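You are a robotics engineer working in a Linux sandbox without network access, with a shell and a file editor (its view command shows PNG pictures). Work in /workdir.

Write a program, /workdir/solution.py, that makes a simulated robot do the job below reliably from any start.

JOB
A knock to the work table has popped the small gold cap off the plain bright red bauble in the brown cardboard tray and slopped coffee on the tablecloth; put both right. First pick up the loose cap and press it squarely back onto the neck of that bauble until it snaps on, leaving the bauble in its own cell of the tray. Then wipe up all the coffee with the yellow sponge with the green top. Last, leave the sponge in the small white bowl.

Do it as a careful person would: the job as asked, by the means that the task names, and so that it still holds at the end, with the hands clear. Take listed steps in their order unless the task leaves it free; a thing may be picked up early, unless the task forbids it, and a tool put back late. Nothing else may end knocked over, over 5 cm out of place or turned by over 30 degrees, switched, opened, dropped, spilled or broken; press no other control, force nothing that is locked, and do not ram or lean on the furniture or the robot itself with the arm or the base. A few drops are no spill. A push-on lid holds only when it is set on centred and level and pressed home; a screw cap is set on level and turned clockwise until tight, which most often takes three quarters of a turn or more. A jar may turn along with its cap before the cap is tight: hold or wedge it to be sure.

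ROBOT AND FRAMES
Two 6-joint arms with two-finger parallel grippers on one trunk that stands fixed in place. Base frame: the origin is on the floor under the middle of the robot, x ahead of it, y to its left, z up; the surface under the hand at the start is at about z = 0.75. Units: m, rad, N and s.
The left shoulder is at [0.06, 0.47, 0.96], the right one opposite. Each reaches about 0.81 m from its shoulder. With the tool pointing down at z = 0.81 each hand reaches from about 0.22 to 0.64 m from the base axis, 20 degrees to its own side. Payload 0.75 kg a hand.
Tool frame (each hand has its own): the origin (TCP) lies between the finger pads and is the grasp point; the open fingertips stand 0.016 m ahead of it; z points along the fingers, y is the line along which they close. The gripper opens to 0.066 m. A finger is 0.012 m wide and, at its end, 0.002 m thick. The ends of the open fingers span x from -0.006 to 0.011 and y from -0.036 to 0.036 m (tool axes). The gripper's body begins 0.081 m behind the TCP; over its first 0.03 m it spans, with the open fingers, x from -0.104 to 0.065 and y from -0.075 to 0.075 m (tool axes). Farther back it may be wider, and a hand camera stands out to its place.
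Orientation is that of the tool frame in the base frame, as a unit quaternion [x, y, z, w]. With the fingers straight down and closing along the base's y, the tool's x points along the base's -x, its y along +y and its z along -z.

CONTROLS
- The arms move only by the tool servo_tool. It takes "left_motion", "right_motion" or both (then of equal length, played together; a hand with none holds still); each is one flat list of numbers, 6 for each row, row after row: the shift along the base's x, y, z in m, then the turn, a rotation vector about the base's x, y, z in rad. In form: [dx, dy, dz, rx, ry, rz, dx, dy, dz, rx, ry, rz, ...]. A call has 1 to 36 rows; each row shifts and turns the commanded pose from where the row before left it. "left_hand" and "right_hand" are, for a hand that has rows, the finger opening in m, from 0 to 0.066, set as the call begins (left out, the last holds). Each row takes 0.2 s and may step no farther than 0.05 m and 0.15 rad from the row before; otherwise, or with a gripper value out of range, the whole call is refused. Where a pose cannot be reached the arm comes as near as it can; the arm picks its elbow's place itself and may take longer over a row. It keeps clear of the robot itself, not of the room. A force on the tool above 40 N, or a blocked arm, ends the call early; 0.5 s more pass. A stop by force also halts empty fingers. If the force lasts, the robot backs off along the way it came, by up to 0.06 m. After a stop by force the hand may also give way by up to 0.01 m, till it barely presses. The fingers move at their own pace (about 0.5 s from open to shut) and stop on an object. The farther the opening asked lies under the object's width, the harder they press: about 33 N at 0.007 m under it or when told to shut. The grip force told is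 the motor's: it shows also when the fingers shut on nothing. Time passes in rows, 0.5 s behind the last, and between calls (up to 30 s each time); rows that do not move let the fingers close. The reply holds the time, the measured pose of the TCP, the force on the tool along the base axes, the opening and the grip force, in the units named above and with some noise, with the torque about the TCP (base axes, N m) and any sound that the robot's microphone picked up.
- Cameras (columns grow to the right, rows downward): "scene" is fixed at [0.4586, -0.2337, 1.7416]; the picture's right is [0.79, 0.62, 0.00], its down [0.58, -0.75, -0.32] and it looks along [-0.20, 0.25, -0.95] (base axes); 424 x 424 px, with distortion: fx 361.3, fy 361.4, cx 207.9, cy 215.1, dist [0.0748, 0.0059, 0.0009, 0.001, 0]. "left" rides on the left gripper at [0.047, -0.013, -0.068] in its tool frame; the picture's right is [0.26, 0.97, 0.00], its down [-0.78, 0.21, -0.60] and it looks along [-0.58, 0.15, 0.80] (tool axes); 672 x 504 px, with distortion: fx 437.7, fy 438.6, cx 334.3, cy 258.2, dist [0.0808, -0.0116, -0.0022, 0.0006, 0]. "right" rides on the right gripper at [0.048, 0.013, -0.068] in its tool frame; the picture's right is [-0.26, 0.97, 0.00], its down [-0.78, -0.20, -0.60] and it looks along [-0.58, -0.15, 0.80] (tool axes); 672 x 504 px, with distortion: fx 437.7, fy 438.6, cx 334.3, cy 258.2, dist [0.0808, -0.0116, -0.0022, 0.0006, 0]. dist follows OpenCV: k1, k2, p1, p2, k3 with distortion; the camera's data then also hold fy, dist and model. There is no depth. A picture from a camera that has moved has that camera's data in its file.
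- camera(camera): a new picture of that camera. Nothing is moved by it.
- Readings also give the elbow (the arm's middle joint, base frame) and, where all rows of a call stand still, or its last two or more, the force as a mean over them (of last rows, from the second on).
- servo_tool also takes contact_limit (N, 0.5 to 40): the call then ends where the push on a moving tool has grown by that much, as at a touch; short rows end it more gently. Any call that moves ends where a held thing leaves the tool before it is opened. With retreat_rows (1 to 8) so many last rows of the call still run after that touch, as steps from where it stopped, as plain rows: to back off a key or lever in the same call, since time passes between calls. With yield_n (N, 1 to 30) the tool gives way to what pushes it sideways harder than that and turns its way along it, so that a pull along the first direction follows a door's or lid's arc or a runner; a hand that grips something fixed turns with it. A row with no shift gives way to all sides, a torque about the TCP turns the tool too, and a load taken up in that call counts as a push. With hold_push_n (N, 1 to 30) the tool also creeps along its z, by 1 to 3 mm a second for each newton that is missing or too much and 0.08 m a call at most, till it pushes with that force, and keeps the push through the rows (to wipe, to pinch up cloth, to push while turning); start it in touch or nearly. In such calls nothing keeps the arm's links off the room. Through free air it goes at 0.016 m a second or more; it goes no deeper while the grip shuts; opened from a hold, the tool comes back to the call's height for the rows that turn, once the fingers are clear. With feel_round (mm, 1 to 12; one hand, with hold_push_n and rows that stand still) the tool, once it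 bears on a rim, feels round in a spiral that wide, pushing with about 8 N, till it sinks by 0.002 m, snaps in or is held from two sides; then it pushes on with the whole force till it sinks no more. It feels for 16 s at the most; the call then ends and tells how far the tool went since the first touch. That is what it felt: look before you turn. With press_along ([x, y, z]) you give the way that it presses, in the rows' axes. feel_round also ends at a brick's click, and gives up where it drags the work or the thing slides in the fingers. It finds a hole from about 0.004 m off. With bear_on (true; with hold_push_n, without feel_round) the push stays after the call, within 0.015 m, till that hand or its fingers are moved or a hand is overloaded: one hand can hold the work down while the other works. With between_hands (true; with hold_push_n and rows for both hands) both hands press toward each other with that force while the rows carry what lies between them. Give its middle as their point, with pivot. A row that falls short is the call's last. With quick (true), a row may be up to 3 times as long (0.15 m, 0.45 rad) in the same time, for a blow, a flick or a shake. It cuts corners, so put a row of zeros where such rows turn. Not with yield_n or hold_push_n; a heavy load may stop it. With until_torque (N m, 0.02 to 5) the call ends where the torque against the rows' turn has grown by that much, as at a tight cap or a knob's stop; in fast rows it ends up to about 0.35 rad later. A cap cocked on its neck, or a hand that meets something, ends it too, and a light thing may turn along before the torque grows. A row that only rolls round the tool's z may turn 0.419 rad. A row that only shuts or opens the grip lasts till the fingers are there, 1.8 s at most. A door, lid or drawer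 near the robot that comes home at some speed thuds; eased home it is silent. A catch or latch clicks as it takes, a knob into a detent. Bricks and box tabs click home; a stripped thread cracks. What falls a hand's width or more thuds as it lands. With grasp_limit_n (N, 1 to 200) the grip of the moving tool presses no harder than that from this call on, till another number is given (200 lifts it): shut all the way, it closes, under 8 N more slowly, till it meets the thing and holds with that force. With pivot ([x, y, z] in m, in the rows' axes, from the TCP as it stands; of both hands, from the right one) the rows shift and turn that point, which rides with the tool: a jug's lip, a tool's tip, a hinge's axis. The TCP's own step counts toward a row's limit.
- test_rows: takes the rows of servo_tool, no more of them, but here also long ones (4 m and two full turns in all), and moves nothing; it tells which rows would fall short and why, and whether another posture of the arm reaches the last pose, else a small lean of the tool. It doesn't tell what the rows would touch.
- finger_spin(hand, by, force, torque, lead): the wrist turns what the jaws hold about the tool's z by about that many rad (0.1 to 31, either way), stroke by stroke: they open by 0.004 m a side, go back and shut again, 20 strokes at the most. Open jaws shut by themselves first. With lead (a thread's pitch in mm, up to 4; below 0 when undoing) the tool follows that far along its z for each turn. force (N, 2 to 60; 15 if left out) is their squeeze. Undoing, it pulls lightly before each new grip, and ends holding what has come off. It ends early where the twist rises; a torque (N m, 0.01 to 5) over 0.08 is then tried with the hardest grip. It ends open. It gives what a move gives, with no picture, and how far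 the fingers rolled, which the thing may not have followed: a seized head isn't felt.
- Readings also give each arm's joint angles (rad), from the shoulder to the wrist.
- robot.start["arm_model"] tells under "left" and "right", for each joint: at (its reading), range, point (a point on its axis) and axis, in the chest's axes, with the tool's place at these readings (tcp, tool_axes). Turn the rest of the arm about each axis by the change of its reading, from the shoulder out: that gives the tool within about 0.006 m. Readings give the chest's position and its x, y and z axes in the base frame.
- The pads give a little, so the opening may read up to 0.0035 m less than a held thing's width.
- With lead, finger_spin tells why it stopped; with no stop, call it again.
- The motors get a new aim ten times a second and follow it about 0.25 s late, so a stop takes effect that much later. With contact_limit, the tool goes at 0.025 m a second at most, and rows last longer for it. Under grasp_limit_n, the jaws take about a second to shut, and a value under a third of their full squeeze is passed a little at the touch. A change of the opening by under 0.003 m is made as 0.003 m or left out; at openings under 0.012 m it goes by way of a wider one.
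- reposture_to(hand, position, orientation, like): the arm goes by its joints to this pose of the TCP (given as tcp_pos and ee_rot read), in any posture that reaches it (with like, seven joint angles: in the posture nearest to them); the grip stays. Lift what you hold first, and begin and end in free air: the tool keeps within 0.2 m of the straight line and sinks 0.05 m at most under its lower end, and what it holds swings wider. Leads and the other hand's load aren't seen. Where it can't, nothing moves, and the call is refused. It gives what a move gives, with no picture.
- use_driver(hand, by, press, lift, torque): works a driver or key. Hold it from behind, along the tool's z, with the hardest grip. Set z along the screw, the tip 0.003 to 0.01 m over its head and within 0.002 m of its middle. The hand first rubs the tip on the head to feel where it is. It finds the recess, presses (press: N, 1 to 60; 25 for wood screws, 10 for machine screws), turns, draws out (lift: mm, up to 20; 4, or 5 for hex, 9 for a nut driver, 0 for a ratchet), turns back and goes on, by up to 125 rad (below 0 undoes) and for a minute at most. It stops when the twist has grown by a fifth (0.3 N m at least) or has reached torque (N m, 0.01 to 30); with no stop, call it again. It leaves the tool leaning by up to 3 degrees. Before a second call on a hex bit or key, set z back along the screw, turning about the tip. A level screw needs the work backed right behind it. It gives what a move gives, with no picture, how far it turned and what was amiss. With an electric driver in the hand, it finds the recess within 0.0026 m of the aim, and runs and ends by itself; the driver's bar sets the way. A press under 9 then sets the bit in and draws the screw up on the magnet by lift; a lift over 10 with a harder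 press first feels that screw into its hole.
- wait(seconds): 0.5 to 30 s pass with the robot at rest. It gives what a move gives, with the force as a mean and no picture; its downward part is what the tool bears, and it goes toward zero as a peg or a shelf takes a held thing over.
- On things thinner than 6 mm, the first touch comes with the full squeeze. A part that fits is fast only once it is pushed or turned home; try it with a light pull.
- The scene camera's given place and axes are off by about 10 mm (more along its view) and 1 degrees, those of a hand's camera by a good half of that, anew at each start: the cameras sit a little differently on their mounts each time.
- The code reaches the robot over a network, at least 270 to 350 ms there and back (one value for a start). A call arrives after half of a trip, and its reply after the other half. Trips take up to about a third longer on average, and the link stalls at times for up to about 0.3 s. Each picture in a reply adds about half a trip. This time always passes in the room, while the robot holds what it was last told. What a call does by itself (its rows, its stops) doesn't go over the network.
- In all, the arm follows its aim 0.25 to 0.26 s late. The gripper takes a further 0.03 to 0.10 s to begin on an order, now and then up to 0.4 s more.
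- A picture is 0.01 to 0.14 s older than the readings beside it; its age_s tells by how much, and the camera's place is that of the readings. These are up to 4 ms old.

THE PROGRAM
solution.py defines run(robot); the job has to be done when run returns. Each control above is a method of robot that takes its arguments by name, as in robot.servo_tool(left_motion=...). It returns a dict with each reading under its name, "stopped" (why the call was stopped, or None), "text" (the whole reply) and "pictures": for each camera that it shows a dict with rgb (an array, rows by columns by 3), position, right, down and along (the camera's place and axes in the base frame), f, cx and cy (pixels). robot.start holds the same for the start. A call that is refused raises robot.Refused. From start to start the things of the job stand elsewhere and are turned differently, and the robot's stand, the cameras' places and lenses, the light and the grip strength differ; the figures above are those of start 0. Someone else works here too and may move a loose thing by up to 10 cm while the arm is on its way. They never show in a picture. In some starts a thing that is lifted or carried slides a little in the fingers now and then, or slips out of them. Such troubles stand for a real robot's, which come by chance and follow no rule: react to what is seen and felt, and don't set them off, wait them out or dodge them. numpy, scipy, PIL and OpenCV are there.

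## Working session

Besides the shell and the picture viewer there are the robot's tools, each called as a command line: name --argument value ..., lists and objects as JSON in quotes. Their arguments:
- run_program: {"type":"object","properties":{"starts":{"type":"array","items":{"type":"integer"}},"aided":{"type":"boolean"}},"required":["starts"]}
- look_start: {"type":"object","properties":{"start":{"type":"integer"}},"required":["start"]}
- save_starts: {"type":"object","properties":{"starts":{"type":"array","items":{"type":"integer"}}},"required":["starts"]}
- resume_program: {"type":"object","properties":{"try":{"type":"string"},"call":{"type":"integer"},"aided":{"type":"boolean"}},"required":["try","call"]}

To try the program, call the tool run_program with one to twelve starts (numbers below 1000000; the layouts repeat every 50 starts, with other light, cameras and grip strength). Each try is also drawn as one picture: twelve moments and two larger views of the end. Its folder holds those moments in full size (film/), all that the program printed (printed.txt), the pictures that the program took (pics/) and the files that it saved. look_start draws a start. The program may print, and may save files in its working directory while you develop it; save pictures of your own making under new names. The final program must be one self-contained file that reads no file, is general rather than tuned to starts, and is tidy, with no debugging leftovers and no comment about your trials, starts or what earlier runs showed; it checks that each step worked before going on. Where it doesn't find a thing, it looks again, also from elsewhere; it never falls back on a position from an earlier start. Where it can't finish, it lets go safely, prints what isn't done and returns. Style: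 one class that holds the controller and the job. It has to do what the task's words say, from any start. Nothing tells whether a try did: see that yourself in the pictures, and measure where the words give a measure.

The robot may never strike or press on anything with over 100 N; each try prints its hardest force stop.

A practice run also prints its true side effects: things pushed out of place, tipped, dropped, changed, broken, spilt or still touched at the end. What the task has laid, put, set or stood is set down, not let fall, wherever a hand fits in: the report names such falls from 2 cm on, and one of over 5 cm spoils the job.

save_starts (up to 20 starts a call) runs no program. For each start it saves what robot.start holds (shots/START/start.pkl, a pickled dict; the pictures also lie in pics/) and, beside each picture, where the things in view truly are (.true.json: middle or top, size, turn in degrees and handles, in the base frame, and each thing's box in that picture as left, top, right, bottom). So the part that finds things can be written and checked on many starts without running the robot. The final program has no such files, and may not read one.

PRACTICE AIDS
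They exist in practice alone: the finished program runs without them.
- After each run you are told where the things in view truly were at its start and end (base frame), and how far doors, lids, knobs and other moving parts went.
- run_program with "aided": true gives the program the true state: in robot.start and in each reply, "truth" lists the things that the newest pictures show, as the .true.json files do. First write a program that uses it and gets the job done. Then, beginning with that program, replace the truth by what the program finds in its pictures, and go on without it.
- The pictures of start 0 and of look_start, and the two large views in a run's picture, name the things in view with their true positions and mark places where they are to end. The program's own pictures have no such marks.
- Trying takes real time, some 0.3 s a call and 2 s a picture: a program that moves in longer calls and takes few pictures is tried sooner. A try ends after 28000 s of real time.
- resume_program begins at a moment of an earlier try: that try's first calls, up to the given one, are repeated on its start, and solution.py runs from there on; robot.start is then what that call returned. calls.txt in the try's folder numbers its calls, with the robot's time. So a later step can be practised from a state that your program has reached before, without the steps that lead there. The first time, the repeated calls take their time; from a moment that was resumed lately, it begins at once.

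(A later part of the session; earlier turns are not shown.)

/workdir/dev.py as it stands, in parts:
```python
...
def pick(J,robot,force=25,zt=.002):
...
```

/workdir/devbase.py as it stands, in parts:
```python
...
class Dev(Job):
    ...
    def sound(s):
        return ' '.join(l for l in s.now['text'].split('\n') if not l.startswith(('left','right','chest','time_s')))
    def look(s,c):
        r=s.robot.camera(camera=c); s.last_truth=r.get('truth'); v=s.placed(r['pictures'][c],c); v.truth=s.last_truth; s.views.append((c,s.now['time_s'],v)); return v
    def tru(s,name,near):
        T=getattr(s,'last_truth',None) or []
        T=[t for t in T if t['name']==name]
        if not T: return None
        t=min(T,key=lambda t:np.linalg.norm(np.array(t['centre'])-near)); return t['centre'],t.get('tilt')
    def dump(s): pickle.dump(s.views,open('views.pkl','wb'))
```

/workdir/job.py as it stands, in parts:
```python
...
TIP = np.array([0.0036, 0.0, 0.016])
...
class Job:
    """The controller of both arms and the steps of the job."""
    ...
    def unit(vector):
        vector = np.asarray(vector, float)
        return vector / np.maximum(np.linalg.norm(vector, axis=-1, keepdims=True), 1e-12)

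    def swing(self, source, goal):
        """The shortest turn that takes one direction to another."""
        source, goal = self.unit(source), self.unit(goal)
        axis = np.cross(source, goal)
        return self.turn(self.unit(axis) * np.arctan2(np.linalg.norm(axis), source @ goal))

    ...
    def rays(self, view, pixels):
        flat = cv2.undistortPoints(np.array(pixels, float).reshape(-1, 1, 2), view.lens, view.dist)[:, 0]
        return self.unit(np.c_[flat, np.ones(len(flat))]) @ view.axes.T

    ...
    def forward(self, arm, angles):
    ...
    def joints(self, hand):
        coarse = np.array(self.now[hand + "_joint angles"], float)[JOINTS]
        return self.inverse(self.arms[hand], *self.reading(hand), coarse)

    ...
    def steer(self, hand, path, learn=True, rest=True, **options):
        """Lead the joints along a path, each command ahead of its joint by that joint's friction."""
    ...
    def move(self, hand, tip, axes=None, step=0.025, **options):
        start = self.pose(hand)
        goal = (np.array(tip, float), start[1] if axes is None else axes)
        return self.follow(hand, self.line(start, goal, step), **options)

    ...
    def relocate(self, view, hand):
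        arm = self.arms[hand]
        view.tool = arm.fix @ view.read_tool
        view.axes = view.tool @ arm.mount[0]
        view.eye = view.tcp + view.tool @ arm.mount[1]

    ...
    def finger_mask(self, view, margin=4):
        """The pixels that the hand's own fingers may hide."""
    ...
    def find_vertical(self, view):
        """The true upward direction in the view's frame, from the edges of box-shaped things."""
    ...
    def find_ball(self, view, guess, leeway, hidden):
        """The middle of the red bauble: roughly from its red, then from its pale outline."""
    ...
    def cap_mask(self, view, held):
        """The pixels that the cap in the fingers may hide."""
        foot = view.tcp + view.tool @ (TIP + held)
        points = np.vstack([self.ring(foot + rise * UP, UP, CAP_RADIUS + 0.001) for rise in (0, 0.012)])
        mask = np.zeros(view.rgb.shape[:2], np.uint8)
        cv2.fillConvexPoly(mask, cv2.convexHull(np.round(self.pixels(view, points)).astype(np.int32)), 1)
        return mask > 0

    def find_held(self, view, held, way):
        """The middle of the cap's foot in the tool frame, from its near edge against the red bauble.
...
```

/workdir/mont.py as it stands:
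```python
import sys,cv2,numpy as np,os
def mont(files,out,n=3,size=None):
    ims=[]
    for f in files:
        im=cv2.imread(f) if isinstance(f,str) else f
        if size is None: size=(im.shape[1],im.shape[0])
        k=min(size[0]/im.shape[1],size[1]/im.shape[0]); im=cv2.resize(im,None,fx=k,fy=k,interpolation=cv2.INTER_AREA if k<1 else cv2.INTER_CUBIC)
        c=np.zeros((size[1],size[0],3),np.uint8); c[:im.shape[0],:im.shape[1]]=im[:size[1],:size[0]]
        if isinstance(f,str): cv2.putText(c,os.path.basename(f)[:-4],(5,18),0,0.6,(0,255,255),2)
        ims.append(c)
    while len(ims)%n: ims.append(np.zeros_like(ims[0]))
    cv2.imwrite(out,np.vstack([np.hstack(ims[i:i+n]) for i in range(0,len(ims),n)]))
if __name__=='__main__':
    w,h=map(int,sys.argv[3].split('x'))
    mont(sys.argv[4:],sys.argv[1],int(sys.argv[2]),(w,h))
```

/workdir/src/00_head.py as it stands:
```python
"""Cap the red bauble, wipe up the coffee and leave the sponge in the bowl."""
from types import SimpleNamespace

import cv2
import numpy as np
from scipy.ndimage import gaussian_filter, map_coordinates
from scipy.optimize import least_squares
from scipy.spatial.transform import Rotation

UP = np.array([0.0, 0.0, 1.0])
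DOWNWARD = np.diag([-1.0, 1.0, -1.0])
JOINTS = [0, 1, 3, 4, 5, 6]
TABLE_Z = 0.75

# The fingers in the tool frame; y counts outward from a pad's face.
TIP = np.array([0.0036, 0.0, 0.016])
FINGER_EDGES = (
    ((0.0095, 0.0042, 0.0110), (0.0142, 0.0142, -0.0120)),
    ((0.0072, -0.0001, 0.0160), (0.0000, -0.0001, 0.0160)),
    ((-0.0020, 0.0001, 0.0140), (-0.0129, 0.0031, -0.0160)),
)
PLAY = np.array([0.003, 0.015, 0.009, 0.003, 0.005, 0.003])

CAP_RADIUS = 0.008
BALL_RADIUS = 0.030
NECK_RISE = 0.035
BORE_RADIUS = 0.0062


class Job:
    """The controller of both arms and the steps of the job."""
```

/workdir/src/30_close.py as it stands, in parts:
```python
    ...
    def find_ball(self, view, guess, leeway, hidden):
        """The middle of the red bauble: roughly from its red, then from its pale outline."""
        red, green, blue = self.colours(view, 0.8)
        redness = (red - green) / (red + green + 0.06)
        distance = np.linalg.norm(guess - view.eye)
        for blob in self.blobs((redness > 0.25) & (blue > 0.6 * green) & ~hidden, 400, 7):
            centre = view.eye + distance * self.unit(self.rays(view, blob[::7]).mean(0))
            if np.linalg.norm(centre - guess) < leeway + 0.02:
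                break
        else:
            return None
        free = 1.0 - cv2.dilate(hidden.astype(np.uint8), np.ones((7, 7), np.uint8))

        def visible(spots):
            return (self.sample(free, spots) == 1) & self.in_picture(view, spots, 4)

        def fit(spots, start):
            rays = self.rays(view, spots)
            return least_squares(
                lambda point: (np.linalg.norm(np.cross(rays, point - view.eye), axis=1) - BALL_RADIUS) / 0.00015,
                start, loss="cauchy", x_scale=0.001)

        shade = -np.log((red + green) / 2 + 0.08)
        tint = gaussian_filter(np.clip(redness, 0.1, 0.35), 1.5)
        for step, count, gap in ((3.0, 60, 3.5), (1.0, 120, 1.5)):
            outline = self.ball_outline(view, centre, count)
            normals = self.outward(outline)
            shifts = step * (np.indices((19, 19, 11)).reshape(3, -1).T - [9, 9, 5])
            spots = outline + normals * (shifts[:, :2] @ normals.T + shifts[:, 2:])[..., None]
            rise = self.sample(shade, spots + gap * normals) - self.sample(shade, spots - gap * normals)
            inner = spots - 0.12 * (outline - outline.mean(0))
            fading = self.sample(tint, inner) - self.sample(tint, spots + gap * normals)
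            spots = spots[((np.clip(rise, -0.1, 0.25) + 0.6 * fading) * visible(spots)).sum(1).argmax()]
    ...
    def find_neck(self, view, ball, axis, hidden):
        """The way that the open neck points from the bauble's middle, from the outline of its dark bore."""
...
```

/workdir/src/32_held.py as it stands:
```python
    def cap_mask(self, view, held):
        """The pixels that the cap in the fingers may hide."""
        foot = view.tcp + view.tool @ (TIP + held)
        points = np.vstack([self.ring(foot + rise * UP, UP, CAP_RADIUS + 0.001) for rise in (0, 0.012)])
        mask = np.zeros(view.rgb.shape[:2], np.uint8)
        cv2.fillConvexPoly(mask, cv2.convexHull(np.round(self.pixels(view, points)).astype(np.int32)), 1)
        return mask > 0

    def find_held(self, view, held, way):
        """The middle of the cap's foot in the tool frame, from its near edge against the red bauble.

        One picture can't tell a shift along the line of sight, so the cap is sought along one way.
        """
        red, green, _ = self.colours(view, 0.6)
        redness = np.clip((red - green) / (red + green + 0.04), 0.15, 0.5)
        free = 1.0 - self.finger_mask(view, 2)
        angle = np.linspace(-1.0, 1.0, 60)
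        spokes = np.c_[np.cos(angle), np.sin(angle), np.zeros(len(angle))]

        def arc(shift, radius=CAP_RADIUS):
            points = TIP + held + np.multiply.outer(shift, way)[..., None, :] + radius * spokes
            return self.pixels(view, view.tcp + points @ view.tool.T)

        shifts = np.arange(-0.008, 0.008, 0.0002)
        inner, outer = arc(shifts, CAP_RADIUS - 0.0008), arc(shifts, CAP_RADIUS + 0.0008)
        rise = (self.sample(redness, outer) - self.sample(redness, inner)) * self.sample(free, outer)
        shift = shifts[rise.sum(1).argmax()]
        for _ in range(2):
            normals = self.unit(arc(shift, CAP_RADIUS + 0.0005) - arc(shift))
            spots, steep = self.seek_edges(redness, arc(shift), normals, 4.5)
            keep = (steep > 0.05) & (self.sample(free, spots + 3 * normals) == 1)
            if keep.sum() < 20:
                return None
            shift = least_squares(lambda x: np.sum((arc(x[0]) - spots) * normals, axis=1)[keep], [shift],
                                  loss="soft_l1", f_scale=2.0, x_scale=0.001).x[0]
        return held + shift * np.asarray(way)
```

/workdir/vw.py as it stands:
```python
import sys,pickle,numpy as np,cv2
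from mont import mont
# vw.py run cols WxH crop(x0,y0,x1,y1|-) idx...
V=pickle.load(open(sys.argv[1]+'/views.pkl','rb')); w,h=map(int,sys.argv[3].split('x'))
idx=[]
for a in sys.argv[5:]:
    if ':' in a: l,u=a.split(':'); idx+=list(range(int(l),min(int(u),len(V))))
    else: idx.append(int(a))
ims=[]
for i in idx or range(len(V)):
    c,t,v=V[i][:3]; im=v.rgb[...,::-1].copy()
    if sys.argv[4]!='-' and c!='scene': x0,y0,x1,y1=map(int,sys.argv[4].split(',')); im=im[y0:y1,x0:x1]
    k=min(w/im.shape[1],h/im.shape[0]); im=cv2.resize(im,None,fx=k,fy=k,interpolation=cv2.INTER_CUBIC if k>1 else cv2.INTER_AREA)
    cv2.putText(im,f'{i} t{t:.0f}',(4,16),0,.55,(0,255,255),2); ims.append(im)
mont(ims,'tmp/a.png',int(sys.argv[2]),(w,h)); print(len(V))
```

run_program --starts '[0,1,2,3,4]' --aided true

```text
start 0: the program ran to its end; ended at 69 s after 39 calls; force stops 0; side effects: plain bauble/cap is still touched; sponge was laid on the spill, not wiped over it; picture: runs/014_start0/film.png
truly, at the start (base frame, m): plain bauble middle [0.424, 0.328, 0.786], turned -90.0 degrees; sponge middle [0.34, -0.234, 0.766]; weighing bowl middle [0.496, -0.226, 0.774], turned 166.0 degrees; bauble cap middle [0.424, 0.184, 0.823], turned -90.0 degrees; bauble cap middle [0.424, 0.256, 0.823], turned -90.0 degrees; bauble cap middle [0.424, 0.112, 0.823], turned -90.0 degrees; bauble cap middle [0.496, 0.184, 0.823], turned -90.0 degrees; plain bauble middle [0.424, 0.184, 0.786], turned -90.0 degrees; bauble cap middle [0.496, 0.256, 0.823], turned -90.0 degrees; plain bauble middle [0.424, 0.256, 0.786], turned -90.0 degrees; plain bauble middle [0.424, 0.112, 0.786], turned -90.0 degrees; bauble cap middle [0.496, 0.328, 0.823], turned -90.0 degrees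; plain bauble middle [0.496, 0.184, 0.786], turned -90.0 degrees; plain bauble middle [0.496, 0.256, 0.786], turned -90.0 degrees; bauble tray middle [0.46, 0.22, 0.764], turned -90.0 degrees; kitchen scale tare button middle [0.589, -0.105, 0.769], slid to -0.0 (shut 0.0, open 0.002)
truly, at the end (base frame, m): plain bauble middle [0.424, 0.328, 0.786], turned -90.0 degrees; sponge middle [0.34, -0.234, 0.766]; weighing bowl middle [0.496, -0.226, 0.774], turned 166.0 degrees; bauble cap middle [0.424, 0.325, 0.835], turned -90.0 degrees; bauble cap middle [0.496, 0.328, 0.823], turned -90.0 degrees; bauble cap middle [0.424, 0.256, 0.823], turned -90.0 degrees; plain bauble middle [0.496, 0.328, 0.786], turned -90.0 degrees; plain bauble middle [0.424, 0.256, 0.786], turned -90.0 degrees; bauble cap middle [0.496, 0.256, 0.823], turned -90.0 degrees; plain bauble middle [0.496, 0.256, 0.786], turned -90.0 degrees; bauble tray middle [0.46, 0.22, 0.764], turned -90.0 degrees; bauble cap middle [0.424, 0.184, 0.823], turned -90.0 degrees; plain bauble middle [0.424, 0.184, 0.786], turned -90.0 degrees; bauble cap middle [0.496, 0.184, 0.823], turned -90.0 degrees; plain bauble middle [0.496, 0.184, 0.786], turned -90.0 degrees; clear acrylic blank middle [0.595, 0.285, 0.751], turned -90.0 degrees
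truly, parts that move: kitchen scale tare button slides from 0 (shut) to 2 (open) mm: -0 at the start, -0 to -0 on the way, -0 at the end; turntable switch slides from 0 (shut) to 14 (open) mm: 0 at the start, 0 to 0 on the way, 0 at the end
grip 0.015 22.8 held [-0.   0.   1.3]
axis [ 0.6 -0.4]

start 1: the program ran to its end; ended at 67 s after 38 calls; force stops 0; side effects: plain bauble/cap is still touched; sponge was laid on the spill, not wiped over it; picture: runs/014_start1/film.png
truly, at the start (base frame, m): plain bauble middle [0.324, 0.278, 0.786], turned -90.0 degrees; sponge middle [0.263, -0.196, 0.766]; weighing bowl middle [0.414, -0.275, 0.774], turned -97.0 degrees; bauble cap middle [0.324, 0.134, 0.823], turned -90.0 degrees; bauble cap middle [0.324, 0.062, 0.823], turned -90.0 degrees; bauble cap middle [0.396, 0.134, 0.823], turned -90.0 degrees; bauble cap middle [0.324, 0.206, 0.823], turned -90.0 degrees; bauble cap middle [0.396, 0.206, 0.823], turned -90.0 degrees; plain bauble middle [0.324, 0.134, 0.786], turned -90.0 degrees; plain bauble middle [0.324, 0.062, 0.786], turned -90.0 degrees; plain bauble middle [0.396, 0.134, 0.786], turned -90.0 degrees; plain bauble middle [0.324, 0.206, 0.786], turned -90.0 degrees; plain bauble middle [0.396, 0.206, 0.786], turned -90.0 degrees; bauble cap middle [0.396, 0.278, 0.823], turned -90.0 degrees; bauble tray middle [0.36, 0.17, 0.764], turned -90.0 degrees; turntable switch middle [0.478, 0.107, 0.767], slid to 0.0 (shut 0.0, open 0.014)
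truly, at the end (base frame, m): plain bauble middle [0.324, 0.278, 0.786], turned -90.0 degrees; sponge middle [0.263, -0.196, 0.766]; weighing bowl middle [0.414, -0.275, 0.774], turned -97.0 degrees; bauble cap middle [0.326, 0.276, 0.833], turned -111.0 degrees; bauble cap middle [0.396, 0.278, 0.823], turned -90.0 degrees; bauble cap middle [0.324, 0.206, 0.823], turned -90.0 degrees; plain bauble middle [0.396, 0.278, 0.786], turned -90.0 degrees; plain bauble middle [0.324, 0.206, 0.786], turned -90.0 degrees; bauble cap middle [0.396, 0.206, 0.823], turned -90.0 degrees; plain bauble middle [0.396, 0.206, 0.786], turned -90.0 degrees; bauble tray middle [0.36, 0.17, 0.764], turned -90.0 degrees; bauble cap middle [0.324, 0.134, 0.823], turned -90.0 degrees; plain bauble middle [0.324, 0.134, 0.786], turned -90.0 degrees; bauble cap middle [0.396, 0.134, 0.823], turned -90.0 degrees; plain bauble middle [0.396, 0.134, 0.786], turned -90.0 degrees; clear acrylic blank middle [0.495, 0.235, 0.751], turned -90.0 degrees
truly, parts that move: turntable switch slides from 0 (shut) to 14 (open) mm: 0 at the start, 0 to 0 on the way, 0 at the end
grip 0.0147 27.0 held [0.2 0.  2. ]
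axis [ 0.5 -0.4]

start 2: the program ran to its end; ended at 69 s after 39 calls; force stops 0; side effects: plain bauble/cap is still touched; sponge was laid on the spill, not wiped over it; picture: runs/014_start2/film.png
truly, at the start (base frame, m): plain bauble middle [0.424, 0.228, 0.786], turned -90.0 degrees; sponge middle [0.343, -0.307, 0.766]; weighing bowl middle [0.51, -0.3, 0.774], turned -90.0 degrees; bauble cap middle [0.424, 0.084, 0.823], turned -90.0 degrees; bauble cap middle [0.424, 0.156, 0.823], turned -90.0 degrees; bauble cap middle [0.424, 0.012, 0.823], turned -90.0 degrees; plain bauble middle [0.424, 0.084, 0.786], turned -90.0 degrees; plain bauble middle [0.424, 0.156, 0.786], turned -90.0 degrees; bauble cap middle [0.496, 0.084, 0.823], turned -90.0 degrees; bauble cap middle [0.496, 0.156, 0.823], turned -90.0 degrees; plain bauble middle [0.424, 0.012, 0.786], turned -90.0 degrees; bauble cap middle [0.496, 0.228, 0.823], turned -90.0 degrees; plain bauble middle [0.496, 0.084, 0.786], turned -90.0 degrees; plain bauble middle [0.496, 0.156, 0.786], turned -90.0 degrees; bauble tray middle [0.46, 0.12, 0.764], turned -90.0 degrees; bauble cap middle [0.34, -0.03, 0.759], turned -90.0 degrees
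truly, at the end (base frame, m): plain bauble middle [0.424, 0.228, 0.786], turned -90.0 degrees; sponge middle [0.343, -0.307, 0.766]; weighing bowl middle [0.51, -0.3, 0.774], turned -90.0 degrees; bauble cap middle [0.425, 0.225, 0.834], turned -90.0 degrees; bauble cap middle [0.424, 0.156, 0.823], turned -90.0 degrees; bauble cap middle [0.496, 0.228, 0.823], turned -90.0 degrees; plain bauble middle [0.424, 0.156, 0.786], turned -90.0 degrees; plain bauble middle [0.496, 0.228, 0.786], turned -90.0 degrees; bauble cap middle [0.496, 0.156, 0.823], turned -90.0 degrees; plain bauble middle [0.496, 0.156, 0.786], turned -90.0 degrees; bauble tray middle [0.46, 0.12, 0.764], turned -90.0 degrees; bauble cap middle [0.424, 0.084, 0.823], turned -90.0 degrees; plain bauble middle [0.424, 0.084, 0.786], turned -90.0 degrees; bauble cap middle [0.496, 0.084, 0.823], turned -90.0 degrees; plain bauble middle [0.496, 0.084, 0.786], turned -90.0 degrees; clear acrylic blank middle [0.595, 0.185, 0.751], turned -90.0 degrees
truly, parts that move: turntable switch slides from 0 (shut) to 14 (open) mm: 0 at the start, 0 to 0 on the way, 0 at the end
grip 0.0148 25.3 held [-0.8  0.   1.3]
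axis [ 0.6 -0.4]

start 3: the program ran to its end; ended at 66 s after 38 calls; force stops 0; side effects: plain bauble/cap is still touched; sponge was laid on the spill, not wiped over it; picture: runs/014_start3/film.png
truly, at the start (base frame, m): plain bauble middle [0.374, 0.278, 0.786], turned -90.0 degrees; sponge middle [0.33, -0.394, 0.766]; weighing bowl middle [0.463, -0.268, 0.774], turned -166.0 degrees; bauble cap middle [0.374, 0.062, 0.823], turned -90.0 degrees; bauble cap middle [0.374, 0.134, 0.823], turned -90.0 degrees; bauble cap middle [0.374, 0.206, 0.823], turned -90.0 degrees; plain bauble middle [0.374, 0.062, 0.786], turned -90.0 degrees; plain bauble middle [0.374, 0.134, 0.786], turned -90.0 degrees; bauble cap middle [0.446, 0.134, 0.823], turned -90.0 degrees; bauble cap middle [0.29, 0.02, 0.759], turned -90.0 degrees; plain bauble middle [0.374, 0.206, 0.786], turned -90.0 degrees; bauble cap middle [0.446, 0.206, 0.823], turned -90.0 degrees; plain bauble middle [0.446, 0.134, 0.786], turned -90.0 degrees; bauble tray middle [0.41, 0.17, 0.764], turned -90.0 degrees; plain bauble middle [0.446, 0.206, 0.786], turned -90.0 degrees; bauble cap middle [0.446, 0.278, 0.823], turned -90.0 degrees
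truly, at the end (base frame, m): plain bauble middle [0.374, 0.278, 0.786], turned -90.0 degrees; sponge middle [0.33, -0.394, 0.766]; weighing bowl middle [0.463, -0.268, 0.774], turned -166.0 degrees; bauble cap middle [0.374, 0.275, 0.833], turned -116.0 degrees; bauble cap middle [0.374, 0.206, 0.823], turned -90.0 degrees; bauble cap middle [0.446, 0.278, 0.823], turned -90.0 degrees; plain bauble middle [0.374, 0.206, 0.786], turned -90.0 degrees; plain bauble middle [0.446, 0.278, 0.786], turned -90.0 degrees; bauble cap middle [0.446, 0.206, 0.823], turned -90.0 degrees; plain bauble middle [0.446, 0.206, 0.786], turned -90.0 degrees; bauble tray middle [0.41, 0.17, 0.764], turned -90.0 degrees; bauble cap middle [0.374, 0.134, 0.823], turned -90.0 degrees; plain bauble middle [0.374, 0.134, 0.786], turned -90.0 degrees; bauble cap middle [0.446, 0.134, 0.823], turned -90.0 degrees; plain bauble middle [0.446, 0.134, 0.786], turned -90.0 degrees; clear acrylic blank middle [0.545, 0.235, 0.751], turned -90.0 degrees
truly, parts that move: turntable switch slides from 0 (shut) to 14 (open) mm: 0 at the start, 0 to 0 on the way, 0 at the end
grip 0.015 22.4 held [-0.1  0.   1.5]
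axis [ 0.8 -0.4]

start 4: the program ran to its end; ended at 68 s after 38 calls; force stops 0; side effects: plain bauble/cap is still touched; sponge was laid on the spill, not wiped over it; picture: runs/014_start4/film.png
truly, at the start (base frame, m): plain bauble middle [0.374, 0.278, 0.786], turned -90.0 degrees; sponge middle [0.301, -0.216, 0.766]; weighing bowl middle [0.412, -0.337, 0.774], turned -7.0 degrees; bauble cap middle [0.374, 0.134, 0.823], turned -90.0 degrees; bauble cap middle [0.374, 0.062, 0.823], turned -90.0 degrees; bauble cap middle [0.374, 0.206, 0.823], turned -90.0 degrees; bauble cap middle [0.446, 0.134, 0.823], turned -90.0 degrees; plain bauble middle [0.374, 0.134, 0.786], turned -90.0 degrees; plain bauble middle [0.374, 0.062, 0.786], turned -90.0 degrees; bauble cap middle [0.446, 0.206, 0.823], turned -90.0 degrees; plain bauble middle [0.374, 0.206, 0.786], turned -90.0 degrees; bauble cap middle [0.29, 0.02, 0.759], turned -90.0 degrees; plain bauble middle [0.446, 0.134, 0.786], turned -90.0 degrees; plain bauble middle [0.446, 0.206, 0.786], turned -90.0 degrees; bauble cap middle [0.446, 0.278, 0.823], turned -90.0 degrees; bauble tray middle [0.41, 0.17, 0.764], turned -90.0 degrees
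truly, at the end (base frame, m): plain bauble middle [0.374, 0.278, 0.786], turned -90.0 degrees; sponge middle [0.301, -0.216, 0.766]; weighing bowl middle [0.412, -0.337, 0.774], turned -7.0 degrees; bauble cap middle [0.373, 0.277, 0.835], turned -90.0 degrees; bauble cap middle [0.374, 0.206, 0.823], turned -90.0 degrees; bauble cap middle [0.446, 0.278, 0.823], turned -90.0 degrees; plain bauble middle [0.374, 0.206, 0.786], turned -90.0 degrees; plain bauble middle [0.446, 0.278, 0.786], turned -90.0 degrees; bauble cap middle [0.446, 0.206, 0.823], turned -90.0 degrees; plain bauble middle [0.446, 0.206, 0.786], turned -90.0 degrees; bauble tray middle [0.41, 0.17, 0.764], turned -90.0 degrees; bauble cap middle [0.374, 0.134, 0.823], turned -90.0 degrees; plain bauble middle [0.374, 0.134, 0.786], turned -90.0 degrees; bauble cap middle [0.446, 0.134, 0.823], turned -90.0 degrees; plain bauble middle [0.446, 0.134, 0.786], turned -90.0 degrees; clear acrylic blank middle [0.545, 0.235, 0.751], turned -90.0 degrees
truly, parts that move: turntable switch slides from 0 (shut) to 14 (open) mm: 0 at the start, 0 to 0 on the way, 0 at the end; kitchen scale tare button slides from 0 (shut) to 2 (open) mm: -0 at the start, -0 to -0 on the way, -0 at the end; turntable plate turns from 0 (shut) to 360 (open) degrees: 0 at the start, 0 to 0 on the way, 0 at the end; engraver switch slides from 0 (shut) to 14 (open) mm: 0 at the start, 0 to 0 on the way, 0 at the end
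grip 0.0149 22.9 held [-0.1  0.   1.3]
axis [ 0.3 -0.5]
```

```bash
cd /workdir; cat > t6.py <<'E'
import pickle,cv2,numpy as np,sys,glob
from job import *
J=Job.__new__(Job); np.set_printoptions(linewidth=200,suppress=True,precision=2)
for f in sorted(glob.glob('runs/014_*/views.pkl')):
    V=pickle.load(open(f,'rb')); R=[]
    for c,t,v in V[-10:]:
        tip=v.tcp+v.tool@TIP
        near=lambda n,p:min((t for t in v.truth if t['name']==n),key=lambda t:np.linalg.norm(t['centre']-p))
        cap=near('bauble cap',tip); ball=np.array(near('plain bauble',tip)['centre'])
        b=J.find_ball(v,ball-[0,0,.002],.02,J.finger_mask(v)|J.cap_mask(v,v.held)); hd=J.find_held(v,v.held,np.array([1.,0,0]))
        if b is None or hd is None: print('none',b,hd); continue
        true=np.array(cap['centre'])-ball+[0,0,-.0095+.002]
        R.append(np.r_[(tip+v.tool@v.held-b.centre-true)*1e3,(hd-v.held)[0]*1e3,(b.centre-ball)*1e3,cap['tilt'],b.share])
    R=np.array(R); print(f[5:16],'grasp-based - true',R.mean(0)[:3],'arc shift',R.mean(0)[3].round(2),'ball',R.mean(0)[4:7],R.mean(0)[7:],'sd',R.std(0)[:7])
E
python3 t6.py
```

```text
014_start0/ grasp-based - true [ 0.    0.06 -1.41] arc shift 1.6 ball [-0.43  0.39 -1.28] [1.7  0.45] sd [0.23 0.32 0.3  0.03 0.13 0.06 0.12]
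014_start1/ grasp-based - true [-1.95 -0.09  1.52] arc shift 1.14 ball [-0.68 -3.64 -2.11] [0.5  0.66] sd [0.29 0.29 0.25 0.11 0.09 0.09 0.12]
014_start2/ grasp-based - true [-1.2  -0.43  1.86] arc shift 1.25 ball [ 0.68  7.16 -2.83] [0.3  0.47] sd [0.73 1.65 5.09 0.02 0.74 1.51 5.06]
014_start3/ grasp-based - true [-0.23 -0.13  0.11] arc shift 1.9 ball [-0.22  1.53 -1.63] [0.   0.67] sd [0.29 0.25 0.3  0.02 0.09 0.09 0.1 ]
014_start4/ grasp-based - true [-0.12 -0.02 -0.61] arc shift 2.18 ball [ 1.2   3.75 -1.17] [1.   0.69] sd [0.24 0.35 0.23 0.11 0.11 0.14 0.08]
```

```bash
cd /workdir
python3 - <<'E'
s=open('src/32_held.py').read()
s=s.replace("radius=CAP_RADIUS):","radius=PETAL_RADIUS):").replace("points = TIP + held + np.multiply","points = TIP + held + PETAL_DROP * UP + np.multiply").replace("CAP_RADIUS - 0.0008","PETAL_RADIUS - 0.0008").replace("CAP_RADIUS + 0.0008","PETAL_RADIUS + 0.0008").replace("CAP_RADIUS + 0.0005","PETAL_RADIUS + 0.0005")
s=s.replace("CAP_RADIUS + 0.001) for rise in (0, 0.012)","PETAL_RADIUS + 0.001) for rise in (-PETAL_DROP, 0.012)")
open('src/32_held.py','w').write(s)
s=open('src/00_head.py').read()
s=s.replace("CAP_RADIUS = 0.008\n","CAP_RADIUS = 0.008\nPETAL_RADIUS = 0.009\nPETAL_DROP = 0.003\n")
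open('src/00_head.py','w').write(s)
s=open('src/30_close.py').read()
a=s.index("        distance = np.linalg.norm(guess - view.eye)"); b=s.index("        free = 1.0 - cv2.dilate")
s=s[:a]+'''        centre = guess
        if leeway:
            blobs = self.blobs((redness > 0.25) & (blue > 0.6 * green) & ~hidden, 400, 7)
            ways = [self.unit(self.rays(view, blob[::7]).mean(0)) for blob in blobs]
            centres = [view.eye + np.linalg.norm(guess - view.eye) * way for way in ways]
            centre = next((place for place in centres if np.linalg.norm(place - guess) < leeway + 0.02), None)
            if centre is None:
                return None
'''+s[b:]
s=s.replace("for step, count, gap in ((3.0, 60, 3.5), (1.0, 120, 1.5)):","for step, count, gap in ((3.0, 60, 3.5), (1.0, 120, 1.5))[0 if leeway else 1:]:")
open('src/30_close.py','w').write(s)
E
./build.sh; sed -i 's/ball-\[0,0,.002\],.02,/ball-[0,0,.002],.02,/' t6.py; python3 t6.py
cat devbase.py devcap.py > dev.py; cat >> dev.py <<'E'
def run(robot):
    J=Dev(robot); h='left'; arm=J.arms[h]; rng=np.random.default_rng(1); log=[]
    try:
        red,held=pick(J,robot); X=np.array([1.,0,0]); b=None
        def see():
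            v=J.look(h); hid=J.finger_mask(v)|J.cap_mask(v,held)
            return v,J.find_ball(v,*((b.centre,0) if b else (red,.02)),hid),hid
        v,b,hid=see(); r=J.find_vertical(v); arm.fix=J.swing(r.up,UP)@arm.fix; J.relocate(v,h)
        J.move(h,b.centre+[0,0,.068],DOWNWARD); b=None
        v,b,hid=see(); axis=J.find_neck(v,b.centre,UP,hid).axis; print('axis',np.degrees(axis[:2])); axis=UP
        for gap in (.012,.02,.008,.004): J.move(h,b.centre+axis*NECK_RISE+[0,0,gap]-DOWNWARD@held,DOWNWARD)
        v,b,hid=see(); held=J.find_held(v,held,X); print('held',held*1e3); ball0=b.centre
        def foot(q):
            p,R,Jm=J.forward(arm,q); o=arm.fix@R@(TIP+held)
            return p+o, Jm[:3]+np.cross(Jm[3:].T,o).T
        for k in range(10):
            mouth=b.centre+axis*NECK_RISE; aim=mouth+(np.r_[rng.normal(size=2)*.0003,0] if k else [0,.002,0])
            for i in range(10):
                q=J.joints(h); f,Jm=foot(q); land=f+Jm[:,1]*(aim[2]-f[2])/Jm[2,1]
                A=Jm[:2,[0,4]]-np.outer(Jm[:2,1],Jm[2,[0,4]])/Jm[2,1]
                d=np.zeros(6); d[[0,4]]=np.linalg.solve(A,(aim-land)[:2]); size=np.abs(d)*np.linalg.norm(Jm,axis=0)
                gap=f[2]-aim[2]
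                if size.max()>.0025 or not .0015<gap<.007: J.move(h,aim-Jm[:,1]/-Jm[2,1]*.004-DOWNWARD@held,DOWNWARD); continue
                d[size<.0003]=0
                if not d.any(): break
                J.steer(h,[q+d/2,q+d])
            q=J.joints(h); f,Jm=foot(q); d=np.zeros(6); d[1]=(aim[2]-.005-f[2])/Jm[2,1]
            J.steer(h,[q+d*s for s in (.2,.4,.6,.8,1)],learn=False); F=J.now['left_force']; snd=J.sound()
            v,b,hid=see(); f=v.tcp+v.tool@(TIP+held)
            if k==0:
                ray=TIP+held-arm.mount[1]; held=held+ray/ray[2]*(f[2]-mouth[2]); print('dz',(f[2]-mouth[2])*1e3); f=v.tcp+v.tool@(TIP+held)
            print(k,i,'aim',(aim-mouth)[:2]*1e3,'got',(f-mouth)*1e3,'ball',(b.centre-ball0)*1e3,'held',held*1e3,'F',F[2],snd,J.tru('bauble cap',red+[0,0,.04]),J.tru('plain bauble',red))
            q=J.joints(h); f,Jm=foot(q); d[1]=(aim[2]+.004-f[2])/Jm[2,1]
            J.steer(h,[q+d*s for s in (.33,.67,1)],learn=False)
            v,b,hid=see(); held=J.find_held(v,held,X); axis=J.unit(UP*.03+np.r_[(b.centre-ball0)[:2],0])
    finally: J.dump()
E
./build.sh dev.py
```

```text
014_start0/ grasp-based - true [ 0.    0.06 -1.41] arc shift -0.66 ball [-0.43  0.39 -1.28] [1.7  0.46] sd [0.23 0.32 0.3  0.04 0.13 0.06 0.12]
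014_start1/ grasp-based - true [-1.95 -0.09  1.52] arc shift -1.21 ball [-0.68 -3.64 -2.11] [0.5  0.67] sd [0.29 0.29 0.25 0.11 0.09 0.09 0.12]
014_start2/ grasp-based - true [-1.44 -0.87  3.47] arc shift -0.88 ball [ 0.92  7.6  -4.44] [0.3  0.45] sd [1.1  2.   6.61 0.02 0.98 1.93 6.59]
014_start3/ grasp-based - true [-0.23 -0.13  0.11] arc shift -0.51 ball [-0.22  1.53 -1.63] [0.   0.67] sd [0.29 0.25 0.31 0.02 0.09 0.09 0.1 ]
014_start4/ grasp-based - true [-0.11 -0.01 -0.61] arc shift -0.55 ball [ 1.19  3.75 -1.16] [1.   0.69] sd [0.24 0.35 0.24 0.11 0.11 0.14 0.08]
```

run_program --starts '[3,0]' --aided true

```text
start 3: the program crashed; ended at 76 s after 38 calls; force stops 0; side effects: plain bauble/cap is still touched; sponge was laid on the spill, not wiped over it; picture: runs/015_start3/film.png
truly, at the start (base frame, m): plain bauble middle [0.374, 0.278, 0.786], turned -90.0 degrees; sponge middle [0.33, -0.394, 0.766]; weighing bowl middle [0.463, -0.268, 0.774], turned -166.0 degrees; bauble cap middle [0.374, 0.062, 0.823], turned -90.0 degrees; bauble cap middle [0.374, 0.134, 0.823], turned -90.0 degrees; bauble cap middle [0.374, 0.206, 0.823], turned -90.0 degrees; plain bauble middle [0.374, 0.062, 0.786], turned -90.0 degrees; plain bauble middle [0.374, 0.134, 0.786], turned -90.0 degrees; bauble cap middle [0.446, 0.134, 0.823], turned -90.0 degrees; bauble cap middle [0.29, 0.02, 0.759], turned -90.0 degrees; plain bauble middle [0.374, 0.206, 0.786], turned -90.0 degrees; bauble cap middle [0.446, 0.206, 0.823], turned -90.0 degrees; plain bauble middle [0.446, 0.134, 0.786], turned -90.0 degrees; bauble tray middle [0.41, 0.17, 0.764], turned -90.0 degrees; plain bauble middle [0.446, 0.206, 0.786], turned -90.0 degrees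; bauble cap middle [0.446, 0.278, 0.823], turned -90.0 degrees
truly, at the end (base frame, m): plain bauble middle [0.369, 0.278, 0.786], turned -90.0 degrees; sponge middle [0.33, -0.394, 0.766]; weighing bowl middle [0.463, -0.268, 0.774], turned -166.0 degrees; bauble cap middle [0.375, 0.279, 0.824], turned -89.0 degrees; bauble cap middle [0.446, 0.278, 0.823], turned -90.0 degrees; bauble cap middle [0.374, 0.206, 0.823], turned -90.0 degrees; plain bauble middle [0.446, 0.278, 0.786], turned -90.0 degrees; plain bauble middle [0.374, 0.206, 0.786], turned -90.0 degrees; bauble cap middle [0.446, 0.206, 0.823], turned -90.0 degrees; plain bauble middle [0.446, 0.206, 0.786], turned -90.0 degrees; bauble tray middle [0.41, 0.17, 0.764], turned -90.0 degrees; bauble cap middle [0.374, 0.134, 0.823], turned -90.0 degrees; plain bauble middle [0.374, 0.134, 0.786], turned -90.0 degrees; bauble cap middle [0.446, 0.134, 0.823], turned -90.0 degrees; plain bauble middle [0.446, 0.134, 0.786], turned -90.0 degrees; clear acrylic blank middle [0.545, 0.235, 0.751], turned -90.0 degrees
truly, parts that move: turntable switch slides from 0 (shut) to 14 (open) mm: 0 at the start, 0 to 0 on the way, 0 at the end
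grip 0.015 24.2 held [-0.7  0.   2.5]
axis [ 0.4 -0.4]
held [-1.3  0.   2.5]
dz -0.7987494999673883
0 2 aim [0. 2.] got [-0.9  1.8  0. ] ball [-0.2  0.1 -0.1] held [-0.9 -0.1  1.7] F 0.6  ([0.373, 0.28, 0.828], 1) ([0.374, 0.278, 0.786], 0)
Traceback (most recent call last):
  File "solution.py", line 620, in run
    print(k,i,'aim',(aim-mouth)[:2]*1e3,'got',(f-mouth)*1e3,'ball',(b.centre-ball0)*1e3,'held',held*1e3,'F',F[2],snd,J.tru('bauble cap',red+[0,0,.04]),J.tru('plain bauble',red))
                                                                    ^^^^^^^^
AttributeError: 'NoneType' object has no attribute 'centre'

start 0: the program ran to its end; ended at 160 s after 88 calls; force stops 0; side effects: plain bauble/cap is still touched; sponge was laid on the spill, not wiped over it; picture: runs/015_start0/film.png
truly, at the start (base frame, m): plain bauble middle [0.424, 0.328, 0.786], turned -90.0 degrees; sponge middle [0.34, -0.234, 0.766]; weighing bowl middle [0.496, -0.226, 0.774], turned 166.0 degrees; bauble cap middle [0.424, 0.184, 0.823], turned -90.0 degrees; bauble cap middle [0.424, 0.256, 0.823], turned -90.0 degrees; bauble cap middle [0.424, 0.112, 0.823], turned -90.0 degrees; bauble cap middle [0.496, 0.184, 0.823], turned -90.0 degrees; plain bauble middle [0.424, 0.184, 0.786], turned -90.0 degrees; bauble cap middle [0.496, 0.256, 0.823], turned -90.0 degrees; plain bauble middle [0.424, 0.256, 0.786], turned -90.0 degrees; plain bauble middle [0.424, 0.112, 0.786], turned -90.0 degrees; bauble cap middle [0.496, 0.328, 0.823], turned -90.0 degrees; plain bauble middle [0.496, 0.184, 0.786], turned -90.0 degrees; plain bauble middle [0.496, 0.256, 0.786], turned -90.0 degrees; bauble tray middle [0.46, 0.22, 0.764], turned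 -90.0 degrees; kitchen scale tare button middle [0.589, -0.105, 0.769], slid to -0.0 (shut 0.0, open 0.002)
truly, at the end (base frame, m): plain bauble middle [0.424, 0.329, 0.786], turned -90.0 degrees; sponge middle [0.34, -0.234, 0.766]; weighing bowl middle [0.496, -0.226, 0.774], turned 166.0 degrees; bauble cap middle [0.425, 0.33, 0.832], turned -88.0 degrees; bauble cap middle [0.496, 0.328, 0.823], turned -90.0 degrees; bauble cap middle [0.424, 0.256, 0.823], turned -90.0 degrees; plain bauble middle [0.496, 0.328, 0.786], turned -90.0 degrees; plain bauble middle [0.424, 0.256, 0.786], turned -90.0 degrees; bauble cap middle [0.496, 0.256, 0.823], turned -90.0 degrees; plain bauble middle [0.496, 0.256, 0.786], turned -90.0 degrees; bauble tray middle [0.46, 0.22, 0.764], turned -90.0 degrees; bauble cap middle [0.424, 0.184, 0.823], turned -90.0 degrees; plain bauble middle [0.424, 0.184, 0.786], turned -90.0 degrees; bauble cap middle [0.496, 0.184, 0.823], turned -90.0 degrees; plain bauble middle [0.496, 0.184, 0.786], turned -90.0 degrees; clear acrylic blank middle [0.595, 0.285, 0.751], turned -90.0 degrees
truly, parts that move: kitchen scale tare button slides from 0 (shut) to 2 (open) mm: -0 at the start, -0 to -0 on the way, -0 at the end; turntable switch slides from 0 (shut) to 14 (open) mm: 0 at the start, 0 to 0 on the way, 0 at the end
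grip 0.0149 22.5 held [0.2 0.  3. ]
axis [ 0.3 -0.5]
held [-1.3  0.   3. ]
dz -2.2804361910016
0 2 aim [0. 2.] got [-2.3  1.6  0. ] ball [-0.1 -0.1 -0.3] held [-0.1 -0.2  0.7] F 2.6  ([0.423, 0.33, 0.828], 0) ([0.424, 0.328, 0.786], 0)
1 7 aim [0.1 0.2] got [-1.2  0.7 -3.6] ball [-0.6  0.1 -0.1] held [-0.5 -0.2  0.7] F -1.2  ([0.423, 0.329, 0.824], 0) ([0.424, 0.328, 0.786], 1)
2 1 aim [ 0.1 -0.4] got [ 0.2 -1.2 -0.4] ball [-0.3 -0.1 -0.5] held [-0.3 -0.2  0.7] F 3.4  ([0.425, 0.328, 0.828], 1) ([0.424, 0.328, 0.786], 1)
3 1 aim [0.3 0.1] got [ 0.2 -0.5 -0.2] ball [-0.8  0.1 -0.3] held [-0.3 -0.2  0.7] F 3.8  ([0.424, 0.328, 0.828], 1) ([0.423, 0.328, 0.786], 2)
4 1 aim [-0.2  0.2] got [-0.2 -0.2 -0.3] ball [-1.1 -0.2 -0.2] held [-0.3 -0.2  0.7] F 3.6  ([0.423, 0.327, 0.828], 1) ([0.423, 0.328, 0.786], 2)
5 0 aim [0.1 0.1] got [-0.2 -0.4 -0.2] ball [-1.3 -0.2 -0.4] held [-0.3 -0.2  0.7] F 4.0  ([0.423, 0.327, 0.828], 1) ([0.423, 0.328, 0.786], 3)
6 2 aim [0.  0.2] got [-1.1  0.4 -3.3] ball [-1.2 -0.2 -0.1] held [-0.4 -0.2  0.7] F 0.8  ([0.421, 0.329, 0.825], 2) ([0.423, 0.328, 0.786], 3)
7 2 aim [-0.2 -0. ] got [-0.4  0.5 -0.3] ball [-1.1  0.3 -0.3] held [-0.5 -0.2  0.7] F 1.1  ([0.422, 0.328, 0.828], 1) ([0.422, 0.329, 0.786], 4)
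8 7 aim [-0.1  0.2] got [-1.2  0.9 -2.9] ball [-1.4  0.8 -0. ] held [-0.5 -0.2  0.7] F 0.5  ([0.421, 0.331, 0.825], 2) ([0.423, 0.329, 0.786], 5)
9 4 aim [ 0.  -0.1] got [ 0.7  0.9 -0.7] ball [-0.4  0.9 -0.5] held [-0.5 -0.2  0.7] F 3.2  ([0.423, 0.33, 0.827], 2) ([0.423, 0.329, 0.786], 4)
```

```bash
cd /workdir; python3 vw.py runs/015_start3 3 520x390 - 4:9; python3 - <<'E'
import pickle
V=pickle.load(open('/workdir/runs/015_start3/views.pkl','rb'))
for c,t,v in V[5:]: print(t,v.tcp,[x for x in v.truth if abs(x['centre'][0]-.374)<.02 and abs(x['centre'][1]-.278)<.02])
E
tail -12 runs/015_start3/calls.txt
```

```text
9
45.2 [0.37687469 0.27937811 0.84228145] [{'name': 'plain bauble', 'centre': [0.374, 0.278, 0.786], 'size': [0.06, 0.06, 0.065], 'yaw': -90.0, 'tilt': 0, 'foot_top_z': [0.754, 0.819]}, {'name': 'bauble cap', 'centre': [0.374, 0.278, 0.833], 'size': [0.016, 0.016, 0.019], 'yaw': -90.0, 'tilt': 0, 'foot_top_z': [0.824, 0.843]}]
52.7 [0.37618027 0.28102978 0.83702607] [{'name': 'plain bauble', 'centre': [0.374, 0.278, 0.786], 'size': [0.06, 0.06, 0.065], 'yaw': -90.0, 'tilt': 0, 'foot_top_z': [0.754, 0.819]}, {'name': 'bauble cap', 'centre': [0.373, 0.28, 0.828], 'size': [0.016, 0.016, 0.019], 'yaw': -90.0, 'tilt': 1, 'foot_top_z': [0.819, 0.838]}]
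55.6 [0.377756   0.27991836 0.842026  ] [{'name': 'plain bauble', 'centre': [0.374, 0.278, 0.786], 'size': [0.06, 0.06, 0.065], 'yaw': -90.0, 'tilt': 0, 'foot_top_z': [0.754, 0.819]}, {'name': 'bauble cap', 'centre': [0.375, 0.279, 0.833], 'size': [0.016, 0.016, 0.019], 'yaw': -90.0, 'tilt': 0, 'foot_top_z': [0.824, 0.843]}]
75.3 [0.37683775 0.27990521 0.83243164] [{'name': 'plain bauble', 'centre': [0.369, 0.278, 0.786], 'size': [0.06, 0.06, 0.065], 'yaw': -90.0, 'tilt': 8, 'foot_top_z': [0.749, 0.823]}, {'name': 'bauble cap', 'centre': [0.375, 0.279, 0.824], 'size': [0.016, 0.016, 0.019], 'yaw': -89.0, 'tilt': 13, 'foot_top_z': [0.813, 0.835]}]
27 55.6 s servo_tool
28 56.0 s camera
29 58.3 s servo_tool
30 60.4 s servo_tool
31 62.5 s servo_tool
32 64.6 s servo_tool
33 66.6 s servo_tool
34 68.6 s servo_tool
35 70.6 s servo_tool
36 72.7 s servo_tool
37 75.3 s servo_tool
38 75.6 s camera
```

View /workdir/tmp/a.png

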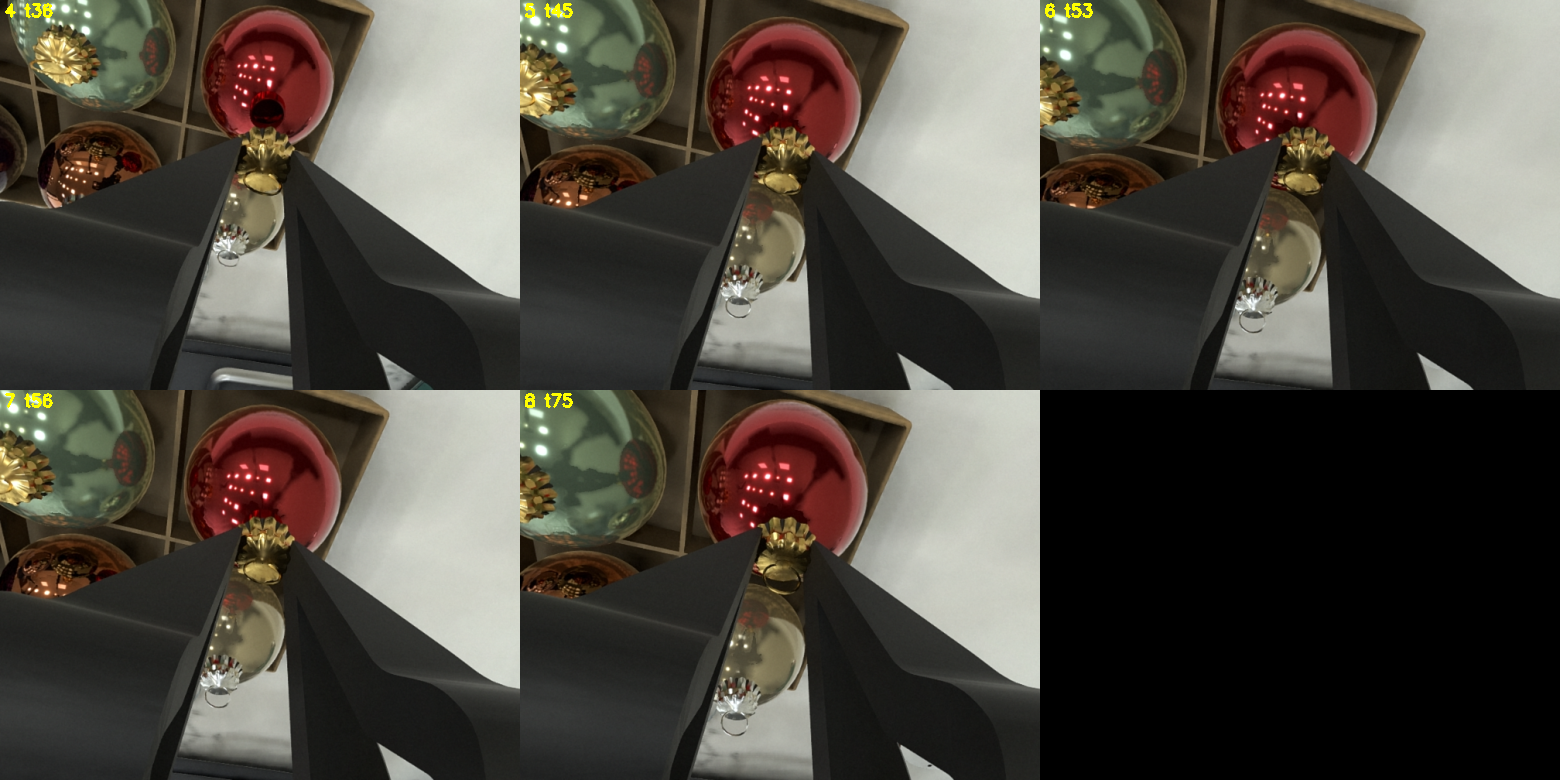

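```bash
cd /workdir; python3 vw.py runs/015_start3 3 520x520 240,70,440,270 6 7 8
```

```text
9
```

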